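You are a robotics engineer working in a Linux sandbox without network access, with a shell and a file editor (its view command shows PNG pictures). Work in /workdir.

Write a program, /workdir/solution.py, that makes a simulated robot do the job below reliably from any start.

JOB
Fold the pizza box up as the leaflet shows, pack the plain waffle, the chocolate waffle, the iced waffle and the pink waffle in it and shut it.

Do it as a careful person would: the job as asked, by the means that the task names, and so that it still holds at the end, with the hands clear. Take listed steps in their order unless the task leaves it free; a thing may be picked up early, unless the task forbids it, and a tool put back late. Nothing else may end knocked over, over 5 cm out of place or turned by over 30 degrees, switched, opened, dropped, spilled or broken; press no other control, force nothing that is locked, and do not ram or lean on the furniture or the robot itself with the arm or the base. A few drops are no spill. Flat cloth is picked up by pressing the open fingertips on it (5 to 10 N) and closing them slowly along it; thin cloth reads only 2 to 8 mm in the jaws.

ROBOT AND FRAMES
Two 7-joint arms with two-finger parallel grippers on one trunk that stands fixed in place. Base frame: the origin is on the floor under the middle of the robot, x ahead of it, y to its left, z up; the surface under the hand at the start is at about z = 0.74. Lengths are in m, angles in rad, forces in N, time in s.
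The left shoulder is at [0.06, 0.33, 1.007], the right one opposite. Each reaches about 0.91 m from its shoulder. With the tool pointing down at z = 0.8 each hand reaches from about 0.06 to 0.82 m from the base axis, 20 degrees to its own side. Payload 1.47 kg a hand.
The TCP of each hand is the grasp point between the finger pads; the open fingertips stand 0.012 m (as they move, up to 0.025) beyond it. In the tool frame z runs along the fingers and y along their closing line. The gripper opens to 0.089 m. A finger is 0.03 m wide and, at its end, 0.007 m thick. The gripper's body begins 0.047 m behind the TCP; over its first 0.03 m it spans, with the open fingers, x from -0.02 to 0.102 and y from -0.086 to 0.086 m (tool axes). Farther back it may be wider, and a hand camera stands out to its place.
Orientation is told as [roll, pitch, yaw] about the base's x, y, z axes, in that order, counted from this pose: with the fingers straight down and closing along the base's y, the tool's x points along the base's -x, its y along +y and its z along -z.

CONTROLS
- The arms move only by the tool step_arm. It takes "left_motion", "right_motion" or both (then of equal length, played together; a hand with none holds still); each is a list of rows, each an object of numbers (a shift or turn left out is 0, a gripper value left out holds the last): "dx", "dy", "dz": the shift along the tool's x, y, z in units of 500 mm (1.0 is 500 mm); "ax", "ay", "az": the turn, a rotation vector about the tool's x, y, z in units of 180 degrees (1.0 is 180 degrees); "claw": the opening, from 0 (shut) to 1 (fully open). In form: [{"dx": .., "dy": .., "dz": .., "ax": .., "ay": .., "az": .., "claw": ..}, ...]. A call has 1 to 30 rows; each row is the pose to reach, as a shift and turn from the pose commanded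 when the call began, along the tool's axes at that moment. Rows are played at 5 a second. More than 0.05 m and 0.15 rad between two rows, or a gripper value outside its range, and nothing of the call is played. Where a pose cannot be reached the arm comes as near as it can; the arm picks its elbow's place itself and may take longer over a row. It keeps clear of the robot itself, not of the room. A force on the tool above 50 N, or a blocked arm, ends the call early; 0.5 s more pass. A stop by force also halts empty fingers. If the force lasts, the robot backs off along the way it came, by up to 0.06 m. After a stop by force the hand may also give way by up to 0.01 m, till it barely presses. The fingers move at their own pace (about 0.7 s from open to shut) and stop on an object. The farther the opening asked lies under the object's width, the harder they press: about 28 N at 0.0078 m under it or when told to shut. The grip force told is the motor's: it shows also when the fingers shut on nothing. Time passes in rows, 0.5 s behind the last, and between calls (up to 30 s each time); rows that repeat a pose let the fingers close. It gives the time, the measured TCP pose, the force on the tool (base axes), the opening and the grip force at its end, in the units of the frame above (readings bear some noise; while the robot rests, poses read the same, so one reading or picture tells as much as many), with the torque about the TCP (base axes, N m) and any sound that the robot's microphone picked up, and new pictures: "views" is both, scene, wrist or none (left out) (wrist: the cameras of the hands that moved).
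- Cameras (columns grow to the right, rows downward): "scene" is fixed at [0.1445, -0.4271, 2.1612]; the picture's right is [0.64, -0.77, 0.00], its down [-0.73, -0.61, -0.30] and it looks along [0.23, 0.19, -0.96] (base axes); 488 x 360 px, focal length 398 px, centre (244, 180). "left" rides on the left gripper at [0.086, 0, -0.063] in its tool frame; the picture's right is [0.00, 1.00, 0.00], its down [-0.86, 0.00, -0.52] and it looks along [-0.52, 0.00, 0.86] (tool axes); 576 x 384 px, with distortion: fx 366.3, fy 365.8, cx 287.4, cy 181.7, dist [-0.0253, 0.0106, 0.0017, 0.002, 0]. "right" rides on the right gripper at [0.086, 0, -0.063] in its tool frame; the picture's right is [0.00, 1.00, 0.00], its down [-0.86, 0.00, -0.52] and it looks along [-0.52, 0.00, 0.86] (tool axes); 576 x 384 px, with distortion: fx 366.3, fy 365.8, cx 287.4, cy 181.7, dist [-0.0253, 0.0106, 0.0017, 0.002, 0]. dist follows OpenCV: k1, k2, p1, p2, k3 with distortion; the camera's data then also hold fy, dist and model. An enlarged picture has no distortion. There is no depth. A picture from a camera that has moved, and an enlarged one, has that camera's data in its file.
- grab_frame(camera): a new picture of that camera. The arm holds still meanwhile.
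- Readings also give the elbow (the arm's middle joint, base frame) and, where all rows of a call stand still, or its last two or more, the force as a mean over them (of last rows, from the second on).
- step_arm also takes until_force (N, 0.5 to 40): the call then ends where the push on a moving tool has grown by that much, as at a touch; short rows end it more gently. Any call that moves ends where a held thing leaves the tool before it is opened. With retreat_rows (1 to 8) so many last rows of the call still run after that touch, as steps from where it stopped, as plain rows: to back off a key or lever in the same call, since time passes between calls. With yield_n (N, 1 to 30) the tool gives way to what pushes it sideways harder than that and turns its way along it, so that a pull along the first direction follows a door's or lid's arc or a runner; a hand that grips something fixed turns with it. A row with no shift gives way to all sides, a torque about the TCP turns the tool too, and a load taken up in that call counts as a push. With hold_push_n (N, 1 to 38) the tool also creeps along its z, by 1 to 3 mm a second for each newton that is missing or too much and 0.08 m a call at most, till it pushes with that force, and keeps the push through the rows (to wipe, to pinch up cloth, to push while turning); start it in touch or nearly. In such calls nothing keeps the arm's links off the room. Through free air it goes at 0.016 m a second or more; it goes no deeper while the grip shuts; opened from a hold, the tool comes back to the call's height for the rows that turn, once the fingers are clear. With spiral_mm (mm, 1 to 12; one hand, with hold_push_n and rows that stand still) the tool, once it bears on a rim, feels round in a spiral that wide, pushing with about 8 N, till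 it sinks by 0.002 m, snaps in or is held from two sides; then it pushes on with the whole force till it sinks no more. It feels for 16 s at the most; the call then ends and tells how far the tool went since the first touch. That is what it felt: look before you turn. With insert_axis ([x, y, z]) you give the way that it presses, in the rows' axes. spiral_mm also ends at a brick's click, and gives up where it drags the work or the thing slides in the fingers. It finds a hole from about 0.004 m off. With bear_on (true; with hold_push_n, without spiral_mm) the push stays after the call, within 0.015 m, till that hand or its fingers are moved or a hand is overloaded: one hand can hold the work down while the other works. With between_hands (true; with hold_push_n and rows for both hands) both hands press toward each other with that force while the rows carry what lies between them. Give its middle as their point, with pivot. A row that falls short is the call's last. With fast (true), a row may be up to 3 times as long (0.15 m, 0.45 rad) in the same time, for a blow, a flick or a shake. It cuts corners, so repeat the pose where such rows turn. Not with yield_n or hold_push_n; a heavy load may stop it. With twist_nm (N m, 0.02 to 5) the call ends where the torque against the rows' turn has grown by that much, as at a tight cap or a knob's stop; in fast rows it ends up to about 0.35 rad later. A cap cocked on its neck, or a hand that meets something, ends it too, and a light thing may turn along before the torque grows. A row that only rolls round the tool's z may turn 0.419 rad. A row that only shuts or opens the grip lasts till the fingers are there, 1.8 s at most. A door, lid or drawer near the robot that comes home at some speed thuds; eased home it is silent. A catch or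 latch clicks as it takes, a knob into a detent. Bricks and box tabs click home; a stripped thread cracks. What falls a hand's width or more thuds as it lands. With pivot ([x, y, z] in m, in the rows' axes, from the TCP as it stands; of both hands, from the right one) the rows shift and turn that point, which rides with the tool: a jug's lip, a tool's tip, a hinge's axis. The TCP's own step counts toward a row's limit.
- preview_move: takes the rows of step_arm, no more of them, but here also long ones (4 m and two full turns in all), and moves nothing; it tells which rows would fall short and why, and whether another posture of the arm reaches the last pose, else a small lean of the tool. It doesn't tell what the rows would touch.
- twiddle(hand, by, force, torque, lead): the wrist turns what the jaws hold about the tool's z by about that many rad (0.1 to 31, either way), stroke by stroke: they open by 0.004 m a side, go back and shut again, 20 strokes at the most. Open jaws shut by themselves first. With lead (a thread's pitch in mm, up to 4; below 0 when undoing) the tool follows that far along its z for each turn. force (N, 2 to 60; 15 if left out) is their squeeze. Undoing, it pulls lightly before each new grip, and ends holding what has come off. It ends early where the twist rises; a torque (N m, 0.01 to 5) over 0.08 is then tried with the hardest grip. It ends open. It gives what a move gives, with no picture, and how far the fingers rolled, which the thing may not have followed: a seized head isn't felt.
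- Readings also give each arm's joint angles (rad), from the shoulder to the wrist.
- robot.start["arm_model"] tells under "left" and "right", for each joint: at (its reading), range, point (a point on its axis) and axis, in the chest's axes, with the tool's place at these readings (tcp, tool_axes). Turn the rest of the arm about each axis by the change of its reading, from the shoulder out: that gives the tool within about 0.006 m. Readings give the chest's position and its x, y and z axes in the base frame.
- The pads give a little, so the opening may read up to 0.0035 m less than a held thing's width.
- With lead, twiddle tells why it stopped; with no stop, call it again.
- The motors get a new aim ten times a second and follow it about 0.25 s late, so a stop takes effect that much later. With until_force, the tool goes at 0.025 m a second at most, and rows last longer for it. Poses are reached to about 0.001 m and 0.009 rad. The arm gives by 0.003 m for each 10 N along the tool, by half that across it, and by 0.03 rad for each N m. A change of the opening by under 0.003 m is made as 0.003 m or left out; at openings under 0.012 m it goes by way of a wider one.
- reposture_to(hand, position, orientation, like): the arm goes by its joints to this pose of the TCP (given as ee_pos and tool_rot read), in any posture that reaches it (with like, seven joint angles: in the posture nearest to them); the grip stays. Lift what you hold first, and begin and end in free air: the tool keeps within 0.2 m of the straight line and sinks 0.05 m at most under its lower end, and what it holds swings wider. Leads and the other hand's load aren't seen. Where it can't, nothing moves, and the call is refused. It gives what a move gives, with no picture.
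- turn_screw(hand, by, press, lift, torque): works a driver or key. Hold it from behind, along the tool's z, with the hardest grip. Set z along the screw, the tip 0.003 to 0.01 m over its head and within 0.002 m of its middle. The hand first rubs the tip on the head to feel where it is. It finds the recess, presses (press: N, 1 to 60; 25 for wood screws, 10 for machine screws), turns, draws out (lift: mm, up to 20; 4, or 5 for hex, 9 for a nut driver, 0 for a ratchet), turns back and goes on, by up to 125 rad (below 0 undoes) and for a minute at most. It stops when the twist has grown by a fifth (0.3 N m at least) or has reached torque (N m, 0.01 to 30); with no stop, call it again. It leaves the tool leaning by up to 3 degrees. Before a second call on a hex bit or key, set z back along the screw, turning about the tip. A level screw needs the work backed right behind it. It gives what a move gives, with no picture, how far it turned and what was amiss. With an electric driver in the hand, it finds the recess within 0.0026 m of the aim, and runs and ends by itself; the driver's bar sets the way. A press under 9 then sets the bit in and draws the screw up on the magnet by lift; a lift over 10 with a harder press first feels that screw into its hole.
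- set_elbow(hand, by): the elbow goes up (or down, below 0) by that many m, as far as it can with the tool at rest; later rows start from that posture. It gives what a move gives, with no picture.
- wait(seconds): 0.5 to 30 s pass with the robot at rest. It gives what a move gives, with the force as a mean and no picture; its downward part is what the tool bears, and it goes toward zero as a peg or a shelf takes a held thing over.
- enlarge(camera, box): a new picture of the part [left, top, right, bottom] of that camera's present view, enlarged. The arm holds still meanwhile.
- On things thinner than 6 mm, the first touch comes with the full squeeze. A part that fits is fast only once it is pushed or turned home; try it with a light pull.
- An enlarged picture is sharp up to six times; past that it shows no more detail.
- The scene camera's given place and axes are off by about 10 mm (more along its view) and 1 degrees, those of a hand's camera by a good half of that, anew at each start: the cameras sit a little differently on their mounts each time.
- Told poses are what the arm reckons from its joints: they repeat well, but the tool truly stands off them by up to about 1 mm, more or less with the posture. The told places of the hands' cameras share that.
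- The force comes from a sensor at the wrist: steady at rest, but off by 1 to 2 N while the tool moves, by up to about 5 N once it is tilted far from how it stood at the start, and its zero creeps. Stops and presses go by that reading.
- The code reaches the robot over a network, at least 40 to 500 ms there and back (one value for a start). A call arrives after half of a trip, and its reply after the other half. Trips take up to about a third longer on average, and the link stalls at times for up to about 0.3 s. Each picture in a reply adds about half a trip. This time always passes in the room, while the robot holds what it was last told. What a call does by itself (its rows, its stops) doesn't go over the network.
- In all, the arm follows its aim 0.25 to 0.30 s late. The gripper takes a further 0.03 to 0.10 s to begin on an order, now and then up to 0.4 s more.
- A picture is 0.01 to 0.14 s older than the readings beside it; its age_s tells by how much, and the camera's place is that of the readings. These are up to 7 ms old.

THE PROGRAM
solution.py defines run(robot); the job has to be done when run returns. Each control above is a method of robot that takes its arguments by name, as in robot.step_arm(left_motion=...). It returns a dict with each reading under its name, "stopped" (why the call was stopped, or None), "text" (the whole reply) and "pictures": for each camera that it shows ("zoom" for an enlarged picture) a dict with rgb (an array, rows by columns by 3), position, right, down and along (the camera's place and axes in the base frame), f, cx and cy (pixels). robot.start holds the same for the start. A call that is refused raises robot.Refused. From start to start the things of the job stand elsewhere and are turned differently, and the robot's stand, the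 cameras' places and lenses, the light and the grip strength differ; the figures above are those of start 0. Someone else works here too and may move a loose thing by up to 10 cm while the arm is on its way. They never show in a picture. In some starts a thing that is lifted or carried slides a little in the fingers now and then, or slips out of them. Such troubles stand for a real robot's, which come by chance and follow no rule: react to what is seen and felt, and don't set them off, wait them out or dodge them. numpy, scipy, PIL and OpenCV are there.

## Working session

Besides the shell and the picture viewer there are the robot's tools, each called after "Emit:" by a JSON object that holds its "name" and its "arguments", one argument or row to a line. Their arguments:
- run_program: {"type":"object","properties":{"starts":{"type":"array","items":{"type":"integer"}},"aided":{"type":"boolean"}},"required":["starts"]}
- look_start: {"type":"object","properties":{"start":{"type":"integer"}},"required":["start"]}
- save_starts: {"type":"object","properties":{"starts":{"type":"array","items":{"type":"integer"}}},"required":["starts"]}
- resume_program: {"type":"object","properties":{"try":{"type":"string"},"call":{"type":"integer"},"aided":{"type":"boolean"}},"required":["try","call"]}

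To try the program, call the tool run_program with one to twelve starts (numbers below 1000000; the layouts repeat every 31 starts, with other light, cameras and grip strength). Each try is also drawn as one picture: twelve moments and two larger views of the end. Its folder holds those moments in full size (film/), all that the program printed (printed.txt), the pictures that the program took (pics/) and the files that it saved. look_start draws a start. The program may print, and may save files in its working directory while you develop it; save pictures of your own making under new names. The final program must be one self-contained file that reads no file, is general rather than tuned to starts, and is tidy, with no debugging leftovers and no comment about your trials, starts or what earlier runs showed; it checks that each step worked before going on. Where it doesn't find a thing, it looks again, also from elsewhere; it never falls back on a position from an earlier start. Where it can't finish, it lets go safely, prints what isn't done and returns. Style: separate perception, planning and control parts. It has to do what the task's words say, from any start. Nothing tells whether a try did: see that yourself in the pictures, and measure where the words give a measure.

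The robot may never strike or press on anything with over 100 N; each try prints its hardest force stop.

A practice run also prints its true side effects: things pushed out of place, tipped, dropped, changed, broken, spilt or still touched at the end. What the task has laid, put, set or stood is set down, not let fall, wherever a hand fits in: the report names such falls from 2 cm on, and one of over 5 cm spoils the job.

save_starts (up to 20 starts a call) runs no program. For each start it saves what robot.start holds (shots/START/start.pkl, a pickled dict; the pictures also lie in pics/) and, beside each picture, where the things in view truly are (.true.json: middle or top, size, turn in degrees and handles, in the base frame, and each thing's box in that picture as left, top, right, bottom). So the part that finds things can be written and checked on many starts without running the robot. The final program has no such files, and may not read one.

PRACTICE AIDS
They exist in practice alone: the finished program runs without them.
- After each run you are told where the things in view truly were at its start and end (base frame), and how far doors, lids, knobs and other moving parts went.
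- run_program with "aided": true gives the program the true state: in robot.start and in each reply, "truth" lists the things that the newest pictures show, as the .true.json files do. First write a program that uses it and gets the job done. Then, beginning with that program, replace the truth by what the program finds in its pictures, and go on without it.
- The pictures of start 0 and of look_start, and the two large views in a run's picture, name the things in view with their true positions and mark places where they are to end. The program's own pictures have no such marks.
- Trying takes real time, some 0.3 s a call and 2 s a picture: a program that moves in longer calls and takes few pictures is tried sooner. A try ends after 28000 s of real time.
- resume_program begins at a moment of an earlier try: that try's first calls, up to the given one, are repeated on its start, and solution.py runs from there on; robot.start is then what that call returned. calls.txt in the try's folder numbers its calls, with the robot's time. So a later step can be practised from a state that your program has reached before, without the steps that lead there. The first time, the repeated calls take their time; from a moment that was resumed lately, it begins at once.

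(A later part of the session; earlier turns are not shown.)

```bash
cd /workdir; cat src/e_control.py; cat src/x_debug.py
```

```text
# ========================================================================= control

class Chain:
    """One arm's kinematics (m, rad), for working out how far it gives under a load."""
    JOINT_GIVE = vec(1.0, 0.86, 1.09, 1.29, 1.7, 1.2, 1.2) * 1e-3

    def __init__(self, start, hand):
        model = start["arm_model"][hand]
        chest, origin = np.array(start["chest axes"]).T, np.array(start["chest position"])
        self.zero = np.array(model["at"])
        self.lowest, self.highest = np.array(model["range"]).T
        self.points = np.array(model["point"]) @ chest.T + origin
        self.joint_axes = np.array([unit(axis) for axis in model["axis"]]) @ chest.T
        self.tcp = chest @ model["tcp"] + origin
        self.axes = Rotation.from_matrix(chest @ np.array(model["tool_axes"]).T).as_matrix()

    def forward(self, joints):
        """The tool's place and axes, and the Jacobian."""
        turns = Rotation.from_rotvec(self.joint_axes * (joints - self.zero)[:, None]).as_matrix()
        turn, shift = np.eye(3), ZERO
        points, axes = np.empty((7, 3)), np.empty((7, 3))
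        for i in range(7):
            points[i], axes[i] = turn @ self.points[i] + shift, turn @ self.joint_axes[i]
            turn = turn @ turns[i]
            shift = points[i] - turn @ self.points[i]
        tcp = turn @ self.tcp + shift
        return tcp, turn @ self.axes, np.vstack([np.cross(axes, tcp - points).T, axes.T])

    def inverse(self, way, joints, rounds):
        """Joint angles near `joints` that reach the way, and the error that is left."""
        weights = vec(1, 1, 1, 0.3, 0.3, 0.3)
        for _ in range(rounds):
            tcp, axes, jacobian = self.forward(joints)
            error = weights * np.r_[way.tcp / 1000 - tcp, np.radians(turn_of(way.axes @ axes.T))]
            jacobian = jacobian * weights[:, None]
            change = jacobian.T @ np.linalg.solve(jacobian @ jacobian.T + 1e-4 * np.eye(6), error)
            size = np.abs(change).max()
            joints = np.clip(joints + change * min(1, 0.3 / (size + 1e-9)), self.lowest + 0.02, self.highest - 0.02)
            if size < 1e-4:
                break
        return joints, np.linalg.norm(error)

    def easy_posture(self, way):
        """A posture for the way with the elbow up and the wrist far from its stops."""
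        seeds = [vec(first, 0.2, third, 1.4, 0, 1.2, last) for last in (-2, 0, 2) for first, third in ((0.5, 0), (0, 0.6))]
        found = [self.inverse(way, seed, 60) for seed in seeds]
        return min(found, key=lambda f: 1000 * f[1] + 0.3 * (abs(f[0][2]) + abs(f[0][4])) + 3 * max(0, abs(f[0][6]) - 2.5))[0]

    def aim(self, way, joints):
        """What to command so that the tool, bearing the way's force, ends up on the way."""
        if not way.force.any():
            return way.tcp, way.axes
        jacobian = self.forward(self.inverse(way, joints, 6)[0])[2]
        torque = np.cross(way.axes @ way.tip / 1000, way.force)
        give = jacobian @ (self.JOINT_GIVE * (jacobian.T @ np.r_[way.force, torque]))
        along = way.axes[:, 2]
        shift = give[:3] + 2e-4 * way.force + 1e-4 * along * (along @ way.force)
        return way.tcp - 1000 * shift, turn_by(-np.degrees(give[3:] + 0.029 * torque)) @ way.axes


class Arms:
    """Drives both hands along ways given in the robot's frame."""
    ROWS_A_CALL = 30
    TURN_A_ROW = 7.8

    def __init__(self, robot):
        self.robot = robot
        self.reading = robot.start
        self.heard = ""
        self.chain = {hand: Chain(robot.start, hand) for hand in HANDS}
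        self.way = {hand: self.measured(hand) for hand in HANDS}
        self.sent = {hand: (way.tcp, way.axes) for hand, way in self.way.items()}

    def measured(self, hand):
        axes = Rotation.from_euler("xyz", self.reading[hand + "_tool_rot"]).as_matrix() @ FINGERS_DOWN
        gap = float(np.clip(self.reading[hand + "_opening"] * 1000, 0, FULL_GAP))
        return Way(np.array(self.reading[hand + "_ee_pos"]) * 1000, axes, gap=gap)

    def force(self, hand):
        return np.array(self.reading.get(hand + "_mean force", self.reading[hand + "_ft_force"]))

    def squeeze(self, hand):
        return self.reading[hand + "_grasp_force"]

    def joints(self, hand):
        return np.array(self.reading[hand + "_joint angles"])

    def picture(self, camera):
        return self.robot.grab_frame(camera=camera)["pictures"][camera]

    def wait(self, seconds):
        self.reading = self.robot.wait(seconds=seconds)

    def jump(self, hand, way):
        """Goes by the joints, through free air, into an easy posture."""
        orientation = Rotation.from_matrix(way.axes @ FINGERS_DOWN).as_euler("xyz")
        self.reading = self.robot.reposture_to(hand=hand, position=(way.tcp / 1000).tolist(), orientation=orientation.tolist(),
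                                               like=self.chain[hand].easy_posture(way).tolist())
        if self.reading["stopped"]:
            self._resume_from_here(hand)
            raise Trouble(f"the {hand} arm was stopped on its way")
        self.way[hand] = way.but(gap=self.way[hand].gap)
        self.sent[hand] = way.tcp, way.axes

    def move(self, ways, step=45.0, push=6.0, rest=0, until_force=None):
        """Leads each hand through its list of ways, in rows of at most `step` mm and `push` N.

        With `until_force` it ends at a touch, and tells whether there was one.
        """
        rows = {hand: [] for hand in ways}
        for i in range(max(map(len, ways.values()))):
            legs = {hand: (self.way[hand], route[min(i, len(route) - 1)]) for hand, route in ways.items()}
            count = max(self._row_count(here, goal, step, push) for here, goal in legs.values())
            for hand, (here, goal) in legs.items():
                for k in range(count):
                    way = here.toward(goal, (k + 1) / count)
                    rows[hand].append((*self.chain[hand].aim(way, self.joints(hand)), way.gap))
                self.way[hand] = goal
        rows = {hand: poses + poses[-1:] * rest for hand, poses in rows.items()}
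        while any(rows.values()):
            rows = self._play(rows, until_force)
            if rows is None:
                return True
        return False

    def travel(self, goals, height):
        """Takes hands through free air, at least `height` over the table."""
        try:
            self.move({hand: route(hand, self.way[hand], goal, height) for hand, goal in goals.items()})
        except Trouble:
            if self.reading["stopped"]:
                raise
            self.move({hand: route(hand, self.way[hand], goal, 0) for hand, goal in goals.items()})
        for hand in goals:
            here, (tcp, axes) = self.measured(hand), self.sent[hand]
            if np.linalg.norm(here.tcp - tcp) > 2 or np.linalg.norm(turn_of(here.axes.T @ axes)) > 1:
                self._resume_from_here(hand)

    def _row_count(self, here, goal, step, push):
        return int(np.ceil(max(np.linalg.norm(goal.tcp - here.tcp) / step, np.linalg.norm(goal.point - here.about(goal.tip).point) / step,
                               np.linalg.norm(turn_of(here.axes.T @ goal.axes)) / self.TURN_A_ROW,
                               np.linalg.norm(goal.force - here.force) / push, 0.5) - 1e-6))

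    def _play(self, rows, until_force):
        """Plays one call's worth of rows; gives those that are left, or None after a wanted touch."""
        now = {hand: poses[:self.ROWS_A_CALL] for hand, poses in rows.items()}
        arguments = {hand + "_motion": [self._row(hand, *pose) for pose in poses] for hand, poses in now.items()}
        if until_force:
            arguments["until_force"] = until_force
        try:
            self.reading = self.robot.step_arm(**arguments)
        except self.robot.Refused as refusal:
            for hand in rows:
                self.way[hand] = Way(*self.sent[hand], gap=self.way[hand].gap)
            raise Trouble(f"a move was refused: {refusal}") from refusal
        text, stopped = self.reading["text"], self.reading["stopped"]
        self.heard += " ".join(line for line in text.splitlines() if line.startswith("heard"))
        shortfalls = np.array(re.findall(r"short by ([\d.]+) m and ([\d.]+) rad", text), float).reshape(-1, 2)
        if not stopped and np.all(shortfalls < (0.004, 0.03)):
            self.sent.update({hand: poses[-1][:2] for hand, poses in now.items()})
            return {hand: poses[self.ROWS_A_CALL:] for hand, poses in rows.items()}
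        if stopped and "left the tool" in text:
            return self._rest_of(rows)
        for hand in rows:
            self._resume_from_here(hand)
        if stopped and until_force:
            return None
        raise Trouble(f"a move fell short: {stopped or 'out of reach'}")

    def _row(self, hand, tcp, axes, gap):
        start, start_axes = self.sent[hand]
        values = np.r_[start_axes.T @ (tcp - start) / 500, turn_of(start_axes.T @ axes) / 180, np.clip(gap / FULL_GAP, 0, 1)]
        return dict(zip(("dx", "dy", "dz", "ax", "ay", "az", "claw"), values.tolist()))

    def _rest_of(self, rows):
        """The rows that a call had not yet played when something slid off a finger."""
        reached = 0
        for hand, poses in rows.items():
            here = self.measured(hand)
            self.sent[hand] = here.tcp, here.axes
            misses = [np.linalg.norm(tcp - here.tcp) + 3 * np.linalg.norm(turn_of(axes.T @ here.axes))
                      for tcp, axes, _ in poses[:self.ROWS_A_CALL]]
            reached = max(reached, int(np.argmin(misses)))
        return {hand: poses[reached:] for hand, poses in rows.items()}

    def _resume_from_here(self, hand):
        here = self.measured(hand)
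        self.way[hand] = here.but(gap=self.way[hand].gap)
        self.sent[hand] = here.tcp, here.axes




import pickle as _pickle, traceback as _tb, glob as _glob, os as _os, time as _time
_log = open('log.txt', 'w'); _print = print
def log(*a):
    _print(*a, file=_log); _log.flush()
def print(*a):
    _print(*a); log('!!', *a)
np.set_printoptions(precision=1, suppress=True, linewidth=200)
SHORT = {'left side': 'fS', 'right side': 'nS', 'left front ear': 'fF', 'right front ear': 'nF', 'left back ear': 'fB', 'right back ear': 'nB', 'front wall': 'FW', 'wall top': 'WT', 'inner wall': 'IW', 'back wall': 'BW', 'lid': 'LID', 'left lid wing': 'fW', 'right lid wing': 'nW', 'lid flap': 'FL'}
class Spy:
    def __init__(s, robot, n=0): s.robot, s.start, s.Refused, s.n, s.t, s.truth, s.last = robot, robot.start, robot.Refused, n, 0, {}, {}; s.fresh = set()
    def __getattr__(s, name):
        def call(**kw):
            s.n += 1
            r = getattr(s.robot, name)(**kw); s.t = r.get('time_s', s.t); s.last = r
            s.truth.update({t['name']: t for t in r.get('truth') or []}); s.fresh = {t['name'] for t in r.get('truth') or []}
            for line in r['text'].splitlines():
                if re.search('reach|leant|heard|left the tool|stopp|blocked|slid|slip', line) and not ('until_force' in kw and 'reach' not in line and 'leant' not in line): log(f'   #{s.n} note:', line[:200])
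            return r
        return call
    def angles(s):
        return ' '.join(f'{v}={s.truth["pizza box " + k]["now"]:.0f}' for k, v in SHORT.items() if 'pizza box ' + k in s.fresh and abs(s.truth['pizza box ' + k]['now']) > 1.5
                        and not (v in ('fS', 'nS', 'fF', 'nF', 'fB', 'nB', 'FW', 'WT', 'IW') and abs(s.truth['pizza box ' + k]['now'] - 89.5) < 4.6))
    def frame(s, name='pizza box'):
        if name not in s.truth: return None
        b = s.truth[name]; return Frame(b['centre'][0] * 1000, b['centre'][1] * 1000, wrap(b['yaw'] - 180 * (name == 'pizza box')))
def _v(f): return vec(f.x, f.y, f.turn)
def _err(f, t, period=360): return '' if t is None else np.r_[t.inner(f.origin)[:2], wrap(f.turn - t.turn, period)]
_fit = fit_box
def fit_box(views, *a, **k):
    s = _fit(views, *a, **k)
    log(f'  #{SPY.n} fit', '+'.join(v.camera for v in views[:2]), _v(s.frame), f'agr {s.agreement:.2f} doubt {s.doubt:.1f} err', _err(s.frame, SPY.frame())); return s
_Job = Job
class Job(_Job):
    def save(s, tag):
        log(f'== {tag} call {SPY.n} t={SPY.t:.0f}', SPY.angles())
        if s.room: _pickle.dump(dict(tag=tag, n=SPY.n, mounts=s.mounts, folds=s.folds, box=_v(s.box), room={k: v for k, v in s.room.__dict__.items() if k != 'board'}, board=_v(s.room.board),
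                          way={h: w.__dict__ for h, w in s.arms.way.items()}, sent=s.arms.sent, pos=s.arms.reading['left_ee_pos'] + s.arms.reading['right_ee_pos']), open(f'state_{tag}.pkl', 'wb'))
    def fold(s, stage): s.save(stage); _Job.fold(s, stage)
    def pack(s): s.save(12); _Job.pack(s)
    def shut(s): s.save(13); _Job.shut(s); s.save(14)
    def took(s, step, views):
        ok = _Job.took(s, step, views); log('  took', step.name, ok, getattr(s, 'angle', None), '|', SPY.angles()); return ok
    def press(s, hand, grip):
        _Job.press(s, hand, grip); log(f'  #{SPY.n} press', hand, round(grip.force[2]), s.box.axes.T @ s.arms.force(hand))
    def play(s, step, grip=None):
        move = s.arms.move; stage = [f for f in s.arranger.stages if any(x is step for x in f)][0]
        log('  play', step.name, 'form', [x is step for x in stage].index(True), 'margin', s.arranger.margins(step, s.folds, Stands([s.box])))
        def spy(ways, *a, **k):
            r = move(ways, *a, **k)
            if k.get('push'):
                if VERBOSE: SPY.grab_frame(camera='scene')
                h = step.worker if step.worker in ways else OTHER[step.worker]; B = s.box.axes.T
                if VERBOSE or ways[h][-1].force.any(): log(f'    #{SPY.n}', np.round(B @ ways[h][-1].force), np.round(B @ s.arms.force(h)), np.round(B @ s.arms.force(OTHER[h])), _err(SPY.frame(), s.box) if SPY.frame() else '', SPY.angles())
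            return r
        s.arms.move = spy
        try: _Job.play(s, step, grip)
        finally: s.arms.move = move
    def spot(s, name, view, near, reach, floor=None):
        w = _Job.spot(s, name, view, near, reach, floor); t = SPY.truth.get(name + ' waffle', {})
        log(f'  #{SPY.n} spot', name, np.round(np.array(s.scores, float) * 100), *([_v(w.frame), w.floor, 'err', _err(w.frame, SPY.frame(name + ' waffle'), 180)] if w else []), t.get('centre'), t.get('tilt')); return w
    def take(s, name, carry):
        log('  take', name, carry.lean, carry.flip, carry.endwise, s.box.inner(carry.goal.frame.origin))
        g = _Job.take(s, name, carry); log('   gap', g, s.arms.reading['left_opening'], s.arms.squeeze('left')); return g
VERBOSE = False; RESUME = TEST = None; UNTIL = 99
_run = run
def run(robot):
    global SPY
    SPY = Spy(robot)
    try:
        if not RESUME: return _run(SPY)
        st = _pickle.load(open(RESUME, 'rb')); SPY.n = st['n']
        SPY.start = {**_pickle.load(open('/workdir/shots/0/start.pkl', 'rb')), 'pictures': {}}
        job = Job(SPY); job.arms.reading = robot.start
        job.mounts.update(st['mounts']); job.folds = st['folds']; job.box = Frame(*st['box'])
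        job.room = Room.__new__(Room); job.room.__dict__.update(st['room']); job.room.board = Frame(*st['board'])
        job.arms.way = {h: Way(**w) for h, w in st['way'].items()}; job.arms.sent = st['sent']
        job.arranger = Arranger(job.room, [*FOLDING, PACKING, SHUTTING])
        if TEST: return TEST(job)
        for stage in range(st['tag'], min(UNTIL + 1, 12)): job.fold(stage)
        if st['tag'] <= 12 <= UNTIL: job.pack()
        if UNTIL >= 13: job.shut()
    except Exception:
        log(_tb.format_exc()[-900:])
    finally:
        log('end', SPY.t, SPY.angles())
```

```bash
cd /workdir; cat src/f_job.py; cat tmp/t1.py; cat tmp/lib.py
```

```text
# ============================================================================= job

class Job:
    """Folds, packs and shuts the box, looking before and after every step."""
    ATTEMPTS = 4
    BRACE = 0.65
    HOVER = 70.0

    def __init__(self, robot):
        self.arms = Arms(robot)
        self.mounts = {camera: np.zeros(6) for camera in (*HANDS, "scene")}
        self.start_views = [View(camera, picture, self.mounts) for camera, picture in robot.start["pictures"].items()]
        self.folds, self.waffles = {}, {}
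        self.box = self.room = self.arranger = None

    # ---- looking

    def view(self, camera):
        return View(camera, self.arms.picture(camera), self.mounts)

    def travel(self, **goals):
        self.arms.travel(goals, max(polygon[:, 2].max() for polygon in faces(self.folds)) + 60)

    def survey(self):
        """Finds the blank, calibrates the cameras on it and maps the table."""
        views = self.start_views
        for hand in ("right", "left"):
            self.arms.jump(hand, resting(hand))
        views.append(self.view("scene"))
        for left, right in (((420, 150), (420, -420)), ((720, 150), (720, -330)), ((600, 330), (560, -680))):
            self.travel(left=viewing(vec(480, 200, TABLE_Z + 520), vec(*left, TABLE_Z), U),
                        right=viewing(vec(480, -380, TABLE_Z + 520), vec(*right, TABLE_Z), U))
            views += [self.view(hand) for hand in HANDS]
        views.append(self.view("scene"))
        self.travel(**{hand: resting(hand) for hand in HANDS})
        middle = search_box(views[3:], {}, range(-48, 49, 4))[0].outer(vec(0, -30, 0))
        for hand in HANDS:
            bearing = angle_of(middle - SHOULDER[hand])
            for roll, height in ((-70, 400), (0, 280), (70, 400)):
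                self.travel(**{hand: watching(hand, middle, vec(*heading(bearing + roll), 0), height)})
                views.append(self.view(hand))
            self.travel(**{hand: resting(hand)})
        views.append(self.view("scene"))
        sighting = fit_box(views, search_box(views[-7:], {}, range(-48, 49, 4))[0], {}, (), tuple(self.mounts), (16, 10, 5, 3, 2))
        if sighting.agreement < 0.4:
            raise Trouble("the blank wasn't found")
        self.box, self.room = sighting.frame, Room(views, sighting)
        self.arranger = Arranger(self.room, [*FOLDING, PACKING, SHUTTING])

    def locate(self, views):
        """Fits the box anew, and searches the table for it if it isn't where it was."""
        sighting = fit_box(views, self.box, self.folds, tuple(self.folds))
        if sighting.agreement < 0.35:
            found = search_box(views + [self.view("scene")], self.folds, self.box.turn + np.arange(-48, 49, 4))[0]
            sighting = max(sighting, fit_box(views, found, self.folds, tuple(self.folds)), key=lambda seen: seen.agreement)
        if sighting.agreement < 0.2:
            raise Trouble("the box isn't to be seen")
        moved = self.box.apart(sighting.frame)[0]
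        self.box = sighting.frame
        return moved

    def overlooking(self, hand, v):
        """The hand's camera over the box, on its own side of `v`."""
        return watching(hand, self.box.outer(vec(-10, v + SIDE[hand] * 60, 0)), self.box.axes @ U, aside=self.box.axes @ V * SIDE[hand] * 80)

    # ---- placing and folding the box

    def press(self, hand, grip):
        """Comes down from hovering, feeling for anything in the way, and presses."""
        if self.arms.move({hand: [grip.lifted(4)]}, 10, until_force=4):
            raise Trouble("something is in the way of the hand")
        self.arms.move({hand: [grip.lifted(0), grip]}, 4)

    def release(self, *hands):
        self.arms.move({hand: [self.arms.way[hand].lifted(0), self.arms.way[hand].lifted(5)] for hand in hands}, 5)
        self.arms.move({hand: [self.arms.way[hand].lifted(self.HOVER)] for hand in hands}, 30)

    def arrange(self, stage):
        """Slides the box to where the coming steps have room."""
        for _ in range(self.ATTEMPTS):
            ways = self.arranger.drag(stage, self.box, self.folds)
            if not ways:
                return
            self.travel(left=resting("left"), right=ways[0].lifted(self.HOVER))
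            self.press("right", ways[0])
            friction = -0.3 * ways[0].force[2] * unit(ways[-1].point - ways[0].point + UP * 5) * (1, 1, 0)
            self.arms.move({"right": [way.but(force=way.force + friction) for way in ways[1:]] + ways[-1:]}, 12)
            self.box = self.box.place(Frame(0, 0, 0))
            grip = dragging(0)
            turn = angle_of(ways[-1].axes[:, 1]) - angle_of(grip.axes[:, 1])
            self.box = Frame(*(ways[-1].point - Frame(0, 0, turn).axes @ grip.point)[:2], wrap(turn))
            self.release("right")
            self.travel(right=self.overlooking("right", 0))
            self.locate([self.view("right")])

    def pin_down(self, step):
        """Brings the worker's camera over the box and has the other hand press the box on the table."""
        worker, holder = step.worker, OTHER[step.worker]
        self.travel(**{worker: self.overlooking(worker, step.grip.point[1]), holder: self.box.carry(step.grip).lifted(self.HOVER)})
        if self.locate([self.view(worker)]) > 12:
            raise Trouble("the box has been moved")
        grip = self.box.carry(step.grip)
        self.press(holder, grip)
        self.locate([self.view(worker)])
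        return grip

    def play(self, step, grip=None):
        """Plays a step's strokes; a hand that holds the box braces against the other's push."""
        started = set()
        for stroke in step.strokes:
            ways = {hand: [self.box.carry(way) for way in own] for hand, own in stroke.ways.items()}
            for hand in set(ways) - started:
                self.travel(**{hand: ways[hand][0]})
                started.add(hand)
            pushes = [way.force * (1, 1, 0) for own in ways.values() for way in own]
            if grip:
                ways[OTHER[step.worker]] = [grip.but(force=grip.force - self.BRACE * push) for push in pushes]
            self.arms.move(ways, stroke.step, push=3, rest=int(np.any(pushes)))

    def took(self, step, views):
        """Tells whether the creases now stand as the step should leave them."""
        name, wanted = next(iter(step.result.items()))
        done = {**self.folds, **step.result}
        self.folds, before = done, self.folds
        self.locate(views)
        guesses = [{**done, name: angle} for angle in sorted(range(-45, 136, 5), key=lambda angle: abs(angle - wanted))]
        angle = likeliest(views, self.box, guesses)[name]
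        self.angle = angle
        if step.name == "front wall" and "click" not in self.arms.heard or abs(angle - wanted) > 30:
            self.folds = before
            return False
        return True

    def fold(self, stage):
        for _ in range(self.ATTEMPTS):
            step = self.stages(stage)[0]
            try:
                self.arrange(stage)
                step = self.arranger.form(stage, self.box)
                grip = self.pin_down(step)
                self.arms.heard = ""
                self.play(step, grip)
                self.release(OTHER[step.worker])
                self.travel(**{step.worker: self.overlooking(step.worker, step.grip.point[1])})
                if self.took(step, [self.view(step.worker)]):
                    return
            except Trouble as trouble:
                self.recover(trouble)
        raise Trouble(f"the {step.name} won't fold")

    def stages(self, stage):
        return self.arranger.stages[stage]

    def let_go(self):
        """Takes the load off both hands, opens them and lifts them clear."""
        for hand in HANDS:
            way = self.arms.way[hand]
            if way.point[2] < TABLE_Z + 300:
                opened = way.lifted(2).but(gap=min(max(way.gap + 14, 30), FULL_GAP))
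                self.arms.move({hand: [way.lifted(2), opened, opened, opened, opened.lifted(self.HOVER)]}, 15)
        self.travel(**{hand: resting(hand) for hand in HANDS})

    def recover(self, trouble):
        print(f"trying again: {trouble}")
        self.let_go()
        self.travel(right=self.overlooking("right", -30))
        self.locate([self.view("right")])

    # ---- packing and shutting

    def floor_at(self, frame):
        if np.abs(self.box.inner(frame.origin)).max() < HALF_WIDTH:
            return CARD
        return BOARD_HEIGHT if TABLE_GRID.lookup(self.room.from_board, frame.origin) < 0 else 0.0

    def spot(self, name, view, near, reach, floor=None):
        """The waffle, if the view shows it lying within `reach` of `near`."""
        frame, colours = search_waffle(view, name, Grid.around(near, reach + 60, 3.0), CARD if floor is None else floor)
        floor = self.floor_at(frame) if floor is None else floor
        frame, ribs = fit_waffle(view, frame, floor)
        self.scores = colours, ribs
        return Waffle(frame, floor) if colours > 0.5 and ribs > 0.8 else None

    def look_over(self, point):
        top = unit((point - SHOULDER["left"]) * (1, 1, 0))
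        self.travel(left=watching("left", point - top * 30, top, 330, gap=FULL_GAP))
        return self.view("left")

    def find(self, names):
        """Looks for the waffles where they were last seen, then over the board, the box and the table between."""
        board, box = self.room.board.origin, self.box.origin
        last = [self.waffles[name].frame.origin for name in names[:1] if name in self.waffles]
        missing = list(names)
        for point in last + [board, box, (board + box) / 2, board - U * 200, board + V * 150, board + U * 120]:
            view = self.look_over(point)
            for name in list(missing):
                waffle = self.spot(name, view, point, 220)
                if waffle:
                    self.waffles[name] = waffle
                    missing.remove(name)
            if not missing:
                return
        raise Trouble(f"the {missing[0]} waffle isn't to be seen")

    def take(self, name, carry):
        """Grips the waffle softly and lifts it; gives the grip in the waffle's frame."""
        waffle = self.waffles[name]
        grip = grasp(waffle.floor, carry.lean, carry.flip, carry.endwise)
        opened = grip.but(gap=min(grip.gap + Packer.APPROACH, FULL_GAP))
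        self.travel(left=waffle.frame.carry(opened).lifted(self.HOVER).but(gap=FULL_GAP))
        seen = self.spot(name, self.view("left"), waffle.frame.origin, 30)
        if not seen or seen.frame.apart(waffle.frame)[0] > 12:
            raise Trouble(f"the {name} waffle has been moved")
        frame = replace(seen.frame, turn=waffle.frame.turn + wrap(seen.frame.turn - waffle.frame.turn, 180))
        self.arms.move({"left": [frame.carry(opened).lifted(28)]}, 20)
        if self.arms.move({"left": [frame.carry(opened)]}, 4, until_force=3):
            raise Trouble(f"a finger met something beside the {name} waffle")
        for squeeze in (5, 8.2):
            held = frame.carry(grip).but(gap=grip.gap - squeeze)
            self.arms.move({"left": [held]}, rest=2)
            if self.arms.squeeze("left") > 1.5:
                break
        self.arms.move({"left": [held.lifted(10), held.lifted(self.HOVER - waffle.floor)]}, 12)
        self.check_held(name)
        return held.gap

    def check_held(self, name):
        if self.arms.squeeze("left") < 0.5:
            raise Trouble(f"the {name} waffle isn't in the fingers")

    def put(self, name, carry, gap):
        """Carries the waffle over its goal, makes up for where it sits in the fingers and sets it down."""
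        goal = carry.goal
        way = goal.frame.carry(grasp(goal.floor, carry.lean, -1, carry.endwise)).but(gap=gap)
        self.arms.travel({"left": way.lifted(self.HOVER)}, self.HOVER + 20)
        self.check_held(name)
        box = self.box
        if self.locate([self.view("right")]) > 6:
            slot = Frame(*box.inner(goal.frame.origin)[:2], goal.frame.turn - box.turn)
            return self.put(name, replace(carry, goal=Waffle(self.box.place(slot), CARD) if goal.floor else goal), gap)
        held = self.spot(name, self.view("left"), goal.frame.origin, 30, goal.floor + self.HOVER)
        if held:
            way = way.shifted(way.axes[:, 0] * (1, 1, 0) * (way.axes[:, 0] @ (goal.frame.origin - held.frame.origin)))
        self.arms.move({"left": [way.lifted(55)]}, 10)
        touched = self.arms.move({"left": [way.lifted(-1)]}, 4, until_force=2.5)
        if touched and self.arms.way["left"].about(way.tip).point[2] > way.point[2] + 14:
            self.arms.move({"left": [self.arms.way["left"].lifted(20)]}, 10)
            raise Trouble(f"the {name} waffle met something on its way down")
        opened = self.arms.way["left"].but(gap=min(grasp(0, 0, 1, carry.endwise).gap + Packer.RELEASE, FULL_GAP))
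        self.arms.move({"left": [opened]}, rest=2)
        self.arms.move({"left": [opened.lifted(25), opened.lifted(self.HOVER)]}, 10)
        self.waffles[name] = goal

    def is_packed(self, name):
        waffle = self.waffles[name]
        return np.abs(self.box.inner(waffle.frame.outer(rectangle(WAFFLE_WIDTH, WAFFLE_LENGTH))) - (0, -2, 0)).max() < 90

    def pack(self):
        self.arrange(len(FOLDING))
        self.travel(right=self.overlooking("right", -110))
        self.locate([self.view("right")])
        self.find(WAFFLES)
        turn = min((0, 90), key=lambda turn: Packer(self.room, self.box, self.waffles).plan(WAFFLES, slots(turn))[0])
        for i, name in enumerate(WAFFLES):
            for _ in range(self.ATTEMPTS + 2):
                try:
                    packer = Packer(self.room, self.box, self.waffles)
                    taken = [self.box.inner(self.waffles[other].frame.origin)[:2] for other in WAFFLES[:i]]
                    free = sorted(slots(turn), key=lambda slot: min([np.hypot(*(place - (slot.x, slot.y))) for place in taken], default=0))[i:]
                    carry = packer.plan(WAFFLES[i:], free)[1] or packer.relay(name)
                    self.put(name, carry, self.take(name, carry))
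                except Trouble as trouble:
                    print(f"trying again: {trouble}")
                    self.release("left")
                self.find([name])
                if self.is_packed(name):
                    break
            else:
                raise Trouble(f"the {name} waffle isn't packed")

    def shut(self):
        stage = len(FOLDING) + 1
        self.arrange(stage)
        self.travel(left=self.overlooking("left", 0), right=self.overlooking("right", -110))
        self.locate([self.view(hand) for hand in HANDS])
        step = self.arranger.form(stage, self.box)
        self.play(step)
        self.folds = {**self.folds, **step.result}
        self.travel(left=self.overlooking("left", 0), right=self.overlooking("right", 0))
        self.locate([self.view(hand) for hand in HANDS])


def run(robot):
    job = Job(robot)
    try:
        job.survey()
        for stage in range(len(FOLDING)):
            job.fold(stage)
        job.pack()
        job.shut()
    except Trouble as trouble:
        print(f"not done: {trouble}")
        job.let_go()
RESUME='/workdir/runs/063_start9/state_10.pkl'
def TEST(job):
    A=job.arms; B=job.box.axes.T
    grip=job.box.carry(pin('left',0,50,36,30)); job.travel(left=grip.lifted(70)); job.press('left',grip)
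    def op(lean,gap=FULL_GAP): return Way(vec(0,-250,CARD),leaning(lean,-U,U),vec(-np.sign(lean)*15.5,0,fingertip(gap)),gap,UP*10)
    for name,g in (('open0',op(0)),('open18',op(18)),('open35',op(35)),('half0',op(0,50)),('shut0',op(0,0)),('shut18',op(18,0)),('thin30',pin('right',0,-250,10,30)),('narrow45',pin('right',0,-250,10,45))):
        g=job.box.carry(g); job.travel(right=g.lifted(20)); A.wait(.6); z=A.force('right'); A.move({'right':[g.lifted(0),g]},5,rest=2); t=f'{name} {B@(A.force("right")-z)} {np.round(A.reading["right_ft_torque"],2).tolist()}'
        for d in ((0,-22),(0,0),(22,0),(0,0)):
            A.move({'right':[g.shifted(job.box.axes@vec(*d,0))]},5,rest=2); f=B@(A.force('right')-z); t+=f' | {np.round(f)} {np.hypot(*f[:2])/f[2]:.2f}'
        log(t); A.move({'right':[g.lifted(0),g.lifted(20)]},10)
    job.release('left','right')
import pickle,glob,json,time,sys
for f in sorted(glob.glob('/workdir/src/[a-f]_*.py')): exec(compile(open(f).read(),f,'exec'))
np.set_printoptions(precision=2,suppress=True,linewidth=200)
def draw(view,s,scale=2,search=3):
    im=cv2.resize(view.rgb[:,:,::-1].astype('u1'),None,fx=scale,fy=scale,interpolation=cv2.INTER_CUBIC)
    for p in faces(s.folds): cv2.polylines(im,[np.round(((view.project(s.frame.outer(p))+.5)*scale-.5)*16).astype('i4')],True,(255,120,0),1,cv2.LINE_AA,4)
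    r=Rim(view,s.frame,s.folds,search)
    for t in r.targets: cv2.circle(im,tuple(np.round((t+.5)*scale-.5).astype(int)),1,(0,255,0),-1)
    return im
```

```bash
cd /workdir; ls runs/063_start21 runs/066_start9; cut -c1-220 runs/066_start9/log.txt; echo; cut -c1-200 runs/063_start21/log.txt | tail -90; sed -n 1,12p runs/066_start9/calls.txt | cut -c1-200; tail -5 runs/066_start9/calls.txt | cut -c1-300
```

```text
runs/063_start21:
calls.txt
film
film.png
log.txt
pics
printed.txt
solution.py
state_0.pkl
state_1.pkl
state_10.pkl
state_11.pkl
state_12.pkl
state_2.pkl
state_3.pkl
state_4.pkl
state_5.pkl
state_6.pkl
state_7.pkl
state_8.pkl
state_9.pkl

runs/066_start9:
calls.txt
film
film.png
log.txt
pics
printed.txt
solution.py
Traceback (most recent call last):
  File "solution.py", line 1668, in run
    if TEST: return TEST(job)
                    ~~~~^^^^^
  File "solution.py", line 1679, in TEST
    grip=job.box.carry(pin('left',0,50,36,30)); job.travel(left=grip.lifted(70)); job.press('left',grip)
                                                                                  ~~~~~~~~~^^^^^^^^^^^^^
  File "solution.py", line 1634, in press
    _Job.press(s, hand, grip); log(f'  #{SPY.n} press', hand, round(grip.force[2]), s.box.axes.T @ s.arms.force(hand))
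    ~~~~~~~~~~^^^^^^^^^^^^^^^
  File "solution.py", line 1356, in press
    raise Trouble("something is in the way of the hand")
<run_path>.Trouble: something is in the way of the hand

end 515.5 BW=4 LID=-2 FL=47

  #163 fit right [ 501.4 -112.1    0.5] agr 0.68 doubt 0.8 err [ 0.4 -1.1  0.5]
  took flap True 35 | fS=90 nS=90 fF=90 nF=90 fB=89 nB=89 FW=89 WT=86 IW=94 FL=37
== 8 call 163 t=387 fS=90 nS=90 fF=90 nF=90 fB=89 nB=89 FW=89 WT=86 IW=94 FL=37
  #165 fit right [ 501.9 -111.1    0.4] agr 0.74 doubt 0.6 err [ 0.9 -0.1  0.4]
  #167 press left 20 [ 0.6 -0.3 15.9]
  #168 fit right [ 501.6 -111.     0.5] agr 0.65 doubt 0.7 err [ 0.6 -0.   0.5]
  play back wall form 0 margin [61.]
    #173 [ 0. -0. -1.] [ 1. -0.  1.] [ 0.  0. 15.] [-0.6  0.  -0.5] fS=90 nS=90 fF=90 nF=90 fB=89 nB=89 FW=89 WT=86 IW=94 BW=87 LID=11 FL=38
  #179 fit right [ 500.7 -111.1    0.5] agr 0.55 doubt 0.9 err [-0.3 -1.1 -0.5]
  took back wall True 55 | fS=90 nS=90 fF=90 nF=90 fB=89 nB=89 FW=89 WT=86 IW=94 BW=6 LID=-2 FL=48
== 9 call 179 t=426 fS=90 nS=90 fF=90 nF=90 fB=89 nB=89 FW=89 WT=86 IW=94 BW=6 LID=-2 FL=48
  #181 fit right [ 502.5 -112.4    0.5] agr 0.37 doubt 1.2 err [ 1.5 -2.4 -0.5]
  #183 press left 27 [ 1.3 -3.1 22.8]
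  #184 fit right [ 500.9 -111.4    0.6] agr 0.62 doubt 0.8 err [-0.1 -0.4 -0.4]
  play far wing form 1 margin [21.7]
    #187 [19. -0.  2.] [19.  0.  2.] [-13.  -3.  24.] [0.1 0.4 0.4] fS=90 nS=90 fF=90 nF=90 fB=89 nB=88 FW=89 WT=86 IW=94 BW=4 FL=48
    #188 [19.  0.  8.] [ 0. -0.  0.] [-12.  -2.  24.] [0.1 0.4 0.4] fS=90 nS=90 fF=90 nF=90 fB=89 nB=88 FW=89 WT=86 IW=94 BW=4 fW=3 FL=48
    #192 [ 4. -0. 31.] [-9.  1. 28.] [ 1. -5. 22.] [0.1 0.4 0.4] fS=90 nS=90 fF=90 nF=90 fB=89 nB=88 FW=89 WT=86 IW=94 BW=4 fW=3 FL=48
  #197 fit right [ 502.2 -112.4   -0.1] agr 0.42 doubt 1.0 err [ 1.1 -2.4 -1.1]
  took far wing False 30 | fS=90 nS=90 fF=90 nF=90 fB=89 nB=88 FW=89 WT=86 IW=94 BW=4 LID=-2 fW=3 FL=48
  #199 fit right [ 501.7 -112.4   -0.1] agr 0.44 doubt 1.0 err [ 0.7 -2.5 -1.1]
  #201 press left 27 [-1.2 -1.4 24.2]
  #202 fit right [ 501.1 -111.7    0.7] agr 0.57 doubt 1.0 err [ 0.1 -0.7 -0.3]
  play far wing form 1 margin [21.4]
    #205 [19.  0.  2.] [20. -0.  2.] [-14.  -1.  26.] [-0.1  0.7  0.3] fS=90 nS=90 fF=90 nF=90 fB=89 nB=88 FW=89 WT=86 IW=94 BW=4 fW=3 FL=48
    #206 [19. -0.  8.] [16. -0.  8.] [-13.  -1.  25.] [-0.1  0.7  0.3] fS=90 nS=90 fF=90 nF=90 fB=89 nB=88 FW=89 WT=86 IW=94 BW=4 fW=48 FL=48
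    #210 [ 4.  0. 31.] [-5. -0. 32.] [-0. -4. 23.] [-0.1  0.7  0.3] fS=90 nS=90 fF=90 nF=90 fB=89 nB=88 FW=89 WT=86 IW=94 BW=4 fW=172 FL=48
  #215 fit right [ 502.2 -112.4    0.4] agr 0.48 doubt 1.2 err [ 1.2 -2.4 -0.6]
  took far wing True 100 | fS=90 nS=90 fF=90 nF=90 fB=89 nB=88 FW=89 WT=86 IW=94 BW=4 LID=-2 fW=99 FL=48
== 10 call 215 t=518 fS=90 nS=90 fF=90 nF=90 fB=89 nB=88 FW=89 WT=86 IW=94 BW=4 LID=-2 fW=99 FL=48
  #217 fit right [ 501.9 -112.    -0. ] agr 0.54 doubt 1.0 err [ 0.9 -2.  -1. ]
  #219 press left 27 [-2.1  1.2 25.6]
  #220 fit right [ 501.2 -111.2    0.4] agr 0.60 doubt 1.0 err [ 0.2 -1.2 -0.6]
  play near wing form 0 margin [0.]
    #223 [-19.  -0.   2.] [-19.  -1.   0.] [11.  1. 24.] [-0.2  1.2  0.6] fS=90 nS=90 fF=90 nF=90 fB=89 nB=88 FW=89 WT=86 IW=94 BW=3 fW=99 FL=48
    #224 [-19.  -0.   8.] [-15.   2.   9.] [11.  0. 24.] [-0.2  1.2  0.6] fS=90 nS=90 fF=90 nF=90 fB=89 nB=88 FW=89 WT=86 IW=94 BW=3 fW=99 nW=50 FL=48
    #228 [-4. -0. 31.] [-6.  1. 28.] [ 1.  1. 24.] [-0.2  1.2  0.6] fS=90 nS=90 fF=90 nF=90 fB=89 nB=88 FW=89 WT=86 IW=94 BW=3 fW=99 nW=172 FL=48
  #233 fit right [ 502.7 -112.2   -0. ] agr 0.60 doubt 1.3 err [ 1.6 -2.2 -1. ]
  took near wing True 100 | fS=90 nS=90 fF=90 nF=90 fB=89 nB=88 FW=89 WT=86 IW=94 BW=3 LID=-2 fW=99 nW=97 FL=48
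== 11 call 233 t=563 fS=90 nS=90 fF=90 nF=90 fB=89 nB=88 FW=89 WT=86 IW=94 BW=3 LID=-2 fW=99 nW=97 FL=48
  #235 fit right [ 501.3 -110.6    0.6] agr 0.70 doubt 0.8 err [ 0.3 -0.6 -0.4]
  #237 press left 20 [ 0.7 -1.8 15.7]
  #238 fit right [ 501.7 -110.6    0.5] agr 0.61 doubt 0.8 err [ 0.7 -0.6 -0.5]
  play lid form 0 margin [61.]
    #243 [ 0. -0. -1.] [-1. -1. -7.] [-0. -1. 18.] [-0.7 -0.4  0.5] fS=90 nS=90 fF=90 nF=90 fB=89 nB=88 FW=89 WT=86 IW=94 BW=90 LID=6 fW=99 nW=97 FL=38
  #249 fit right [ 500.1 -112.7    0.9] agr 0.74 doubt 0.7 err [ 0.1 -0.7 -0.1]
  took lid True 25 | fS=90 nS=90 fF=90 nF=90 fB=89 nB=89 FW=89 WT=86 IW=94 BW=28 fW=99 nW=97 FL=48
== 12 call 249 t=601 fS=90 nS=90 fF=90 nF=90 fB=89 nB=89 FW=89 WT=86 IW=94 BW=28 fW=99 nW=97 FL=48
  #251 fit right [ 500.5 -112.7    0.8] agr 0.77 doubt 1.1 err [ 0.5 -0.7 -0.2]
  #253 spot plain [ 91. 161.] [554. 262.   6.] 8.0 err [0.1 1.  0. ] [0.554, 0.261, 0.757] 0
  #253 spot chocolate [ 90. 126.] [466. 256.   0.] 8.0 err [ 0.  0. -1.] [0.466, 0.256, 0.757] 0
  #253 spot iced [ 86. 140.] [547. 387.   0.] 8.0 err [-0.  1.  1.] [0.547, 0.386, 0.757] 0
  #253 spot pink [ 83. 158.] [459. 382.   5.] 8.0 err [0.1 1.  0. ] [0.459, 0.381, 0.757] 0
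  take plain 0 -1 False [44.  34.5  0. ]
  #255 spot plain [ 87. 172.] [555. 262.   6.] 8.0 err [1.1 0.9 0. ] [0.554, 0.261, 0.757] 0
   gap 47.0 0.0475 1.9
  #261 fit right [ 500.4 -113.     0.9] agr 0.72 doubt 1.3 err [ 0.4 -1.  -0.1]
  #262 spot plain [ 70. 147.] [545.  -77.6  90. ] 73.0 err [ 1.4 -2.  -1. ] [0.543, -0.079, 0.822] 0
   #267 note: left hand out of reach, approached as far as the arm can: row 1 (row 1: joint 1 at its end (1 is at the shoulder); short by 0.027 m and 0.0 rad)
  #269 spot plain [65. 86.] [574.  -76.6   0. ] 3.0 err [  0.9 -30.   89. ] [0.544, -0.078, 0.752] 0
  take plain 0 -1 False [44.  34.5  0. ]
   #270 note: left hand out of reach, approached as far as the arm can: row 9 (row 9: joint 1 at its end (1 is at the shoulder); short by 0.013 m and 0.14 rad)
   #271 note: left hand out of reach, approached as far as the arm can: row 2 (row 2: joint 1 at its end (1 is at the shoulder); short by 0.021 m and 0.035 rad)
!! trying again: a move fell short: out of reach
   #273 note: left hand out of reach, approached as far as the arm can: row 1 (row 1: joint 1 at its end (1 is at the shoulder); short by 0.023 m and 0.0 rad)
!! not done: a move fell short: out of reach
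   #274 note: left hand out of reach, approached as far as the arm can: row 5 (row 5: joint 1 at its end (1 is at the shoulder); short by 0.011 m and 0.0 rad)
y
    raise Trouble(f"a move fell short: {stopped or 'out of reach'}")
<run_path>.Trouble: a move fell short: out of reach

During handling of the above exception, another exception occurred:

Traceback (most recent call last):
  File "solution.py", line 1659, in run
    if not RESUME: return _run(SPY)
                          ~~~~^^^^^
  File "solution.py", line 1588, in run
    job.let_go()
    ~~~~~~~~~~^^
  File "solution.py", line 1445, in let_go
    self.arms.move({hand: [way.lifted(2), opened, opened, opened, opened.lifted(self.HOVER)]}, 15)
    ~~~~~~~~~~~~~~^^^^^^^^^^^^^^^^^^^^^^^^^^^^^^^^^^^^^^^^^^^^^^^^^^^^^^^^^^^^^^^^^^^^^^^^^^^^^^^^
  File "solution.py", line 1215, in move
    rows = self._play(rows, until_force)
  File "solution.py", line 1262, in _play
    raise Trouble(f"a move fell short: {stopped or 'out of reach'}")
<run_path>.Trouble: a move fell short: out of reach

end 652.0 fS=90 nS=90 fF=90 nF=90 fB=89 nB=89 FW=89 WT=86 IW=94 BW=28 fW=99 nW=97 FL=48
1 3.3 s reposture_to
2 6.6 s reposture_to
3 6.7 s grab_frame
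4 9.1 s step_arm
5 9.2 s grab_frame
6 9.2 s grab_frame
7 11.3 s step_arm
8 11.3 s grab_frame
9 11.4 s grab_frame
10 13.6 s step_arm
11 13.7 s grab_frame
12 13.8 s grab_frame
234 504.2 s step_arm
235 506.8 s step_arm
236 506.8 s grab_frame
237 512.2 s step_arm
238 515.5 s step_arm
```

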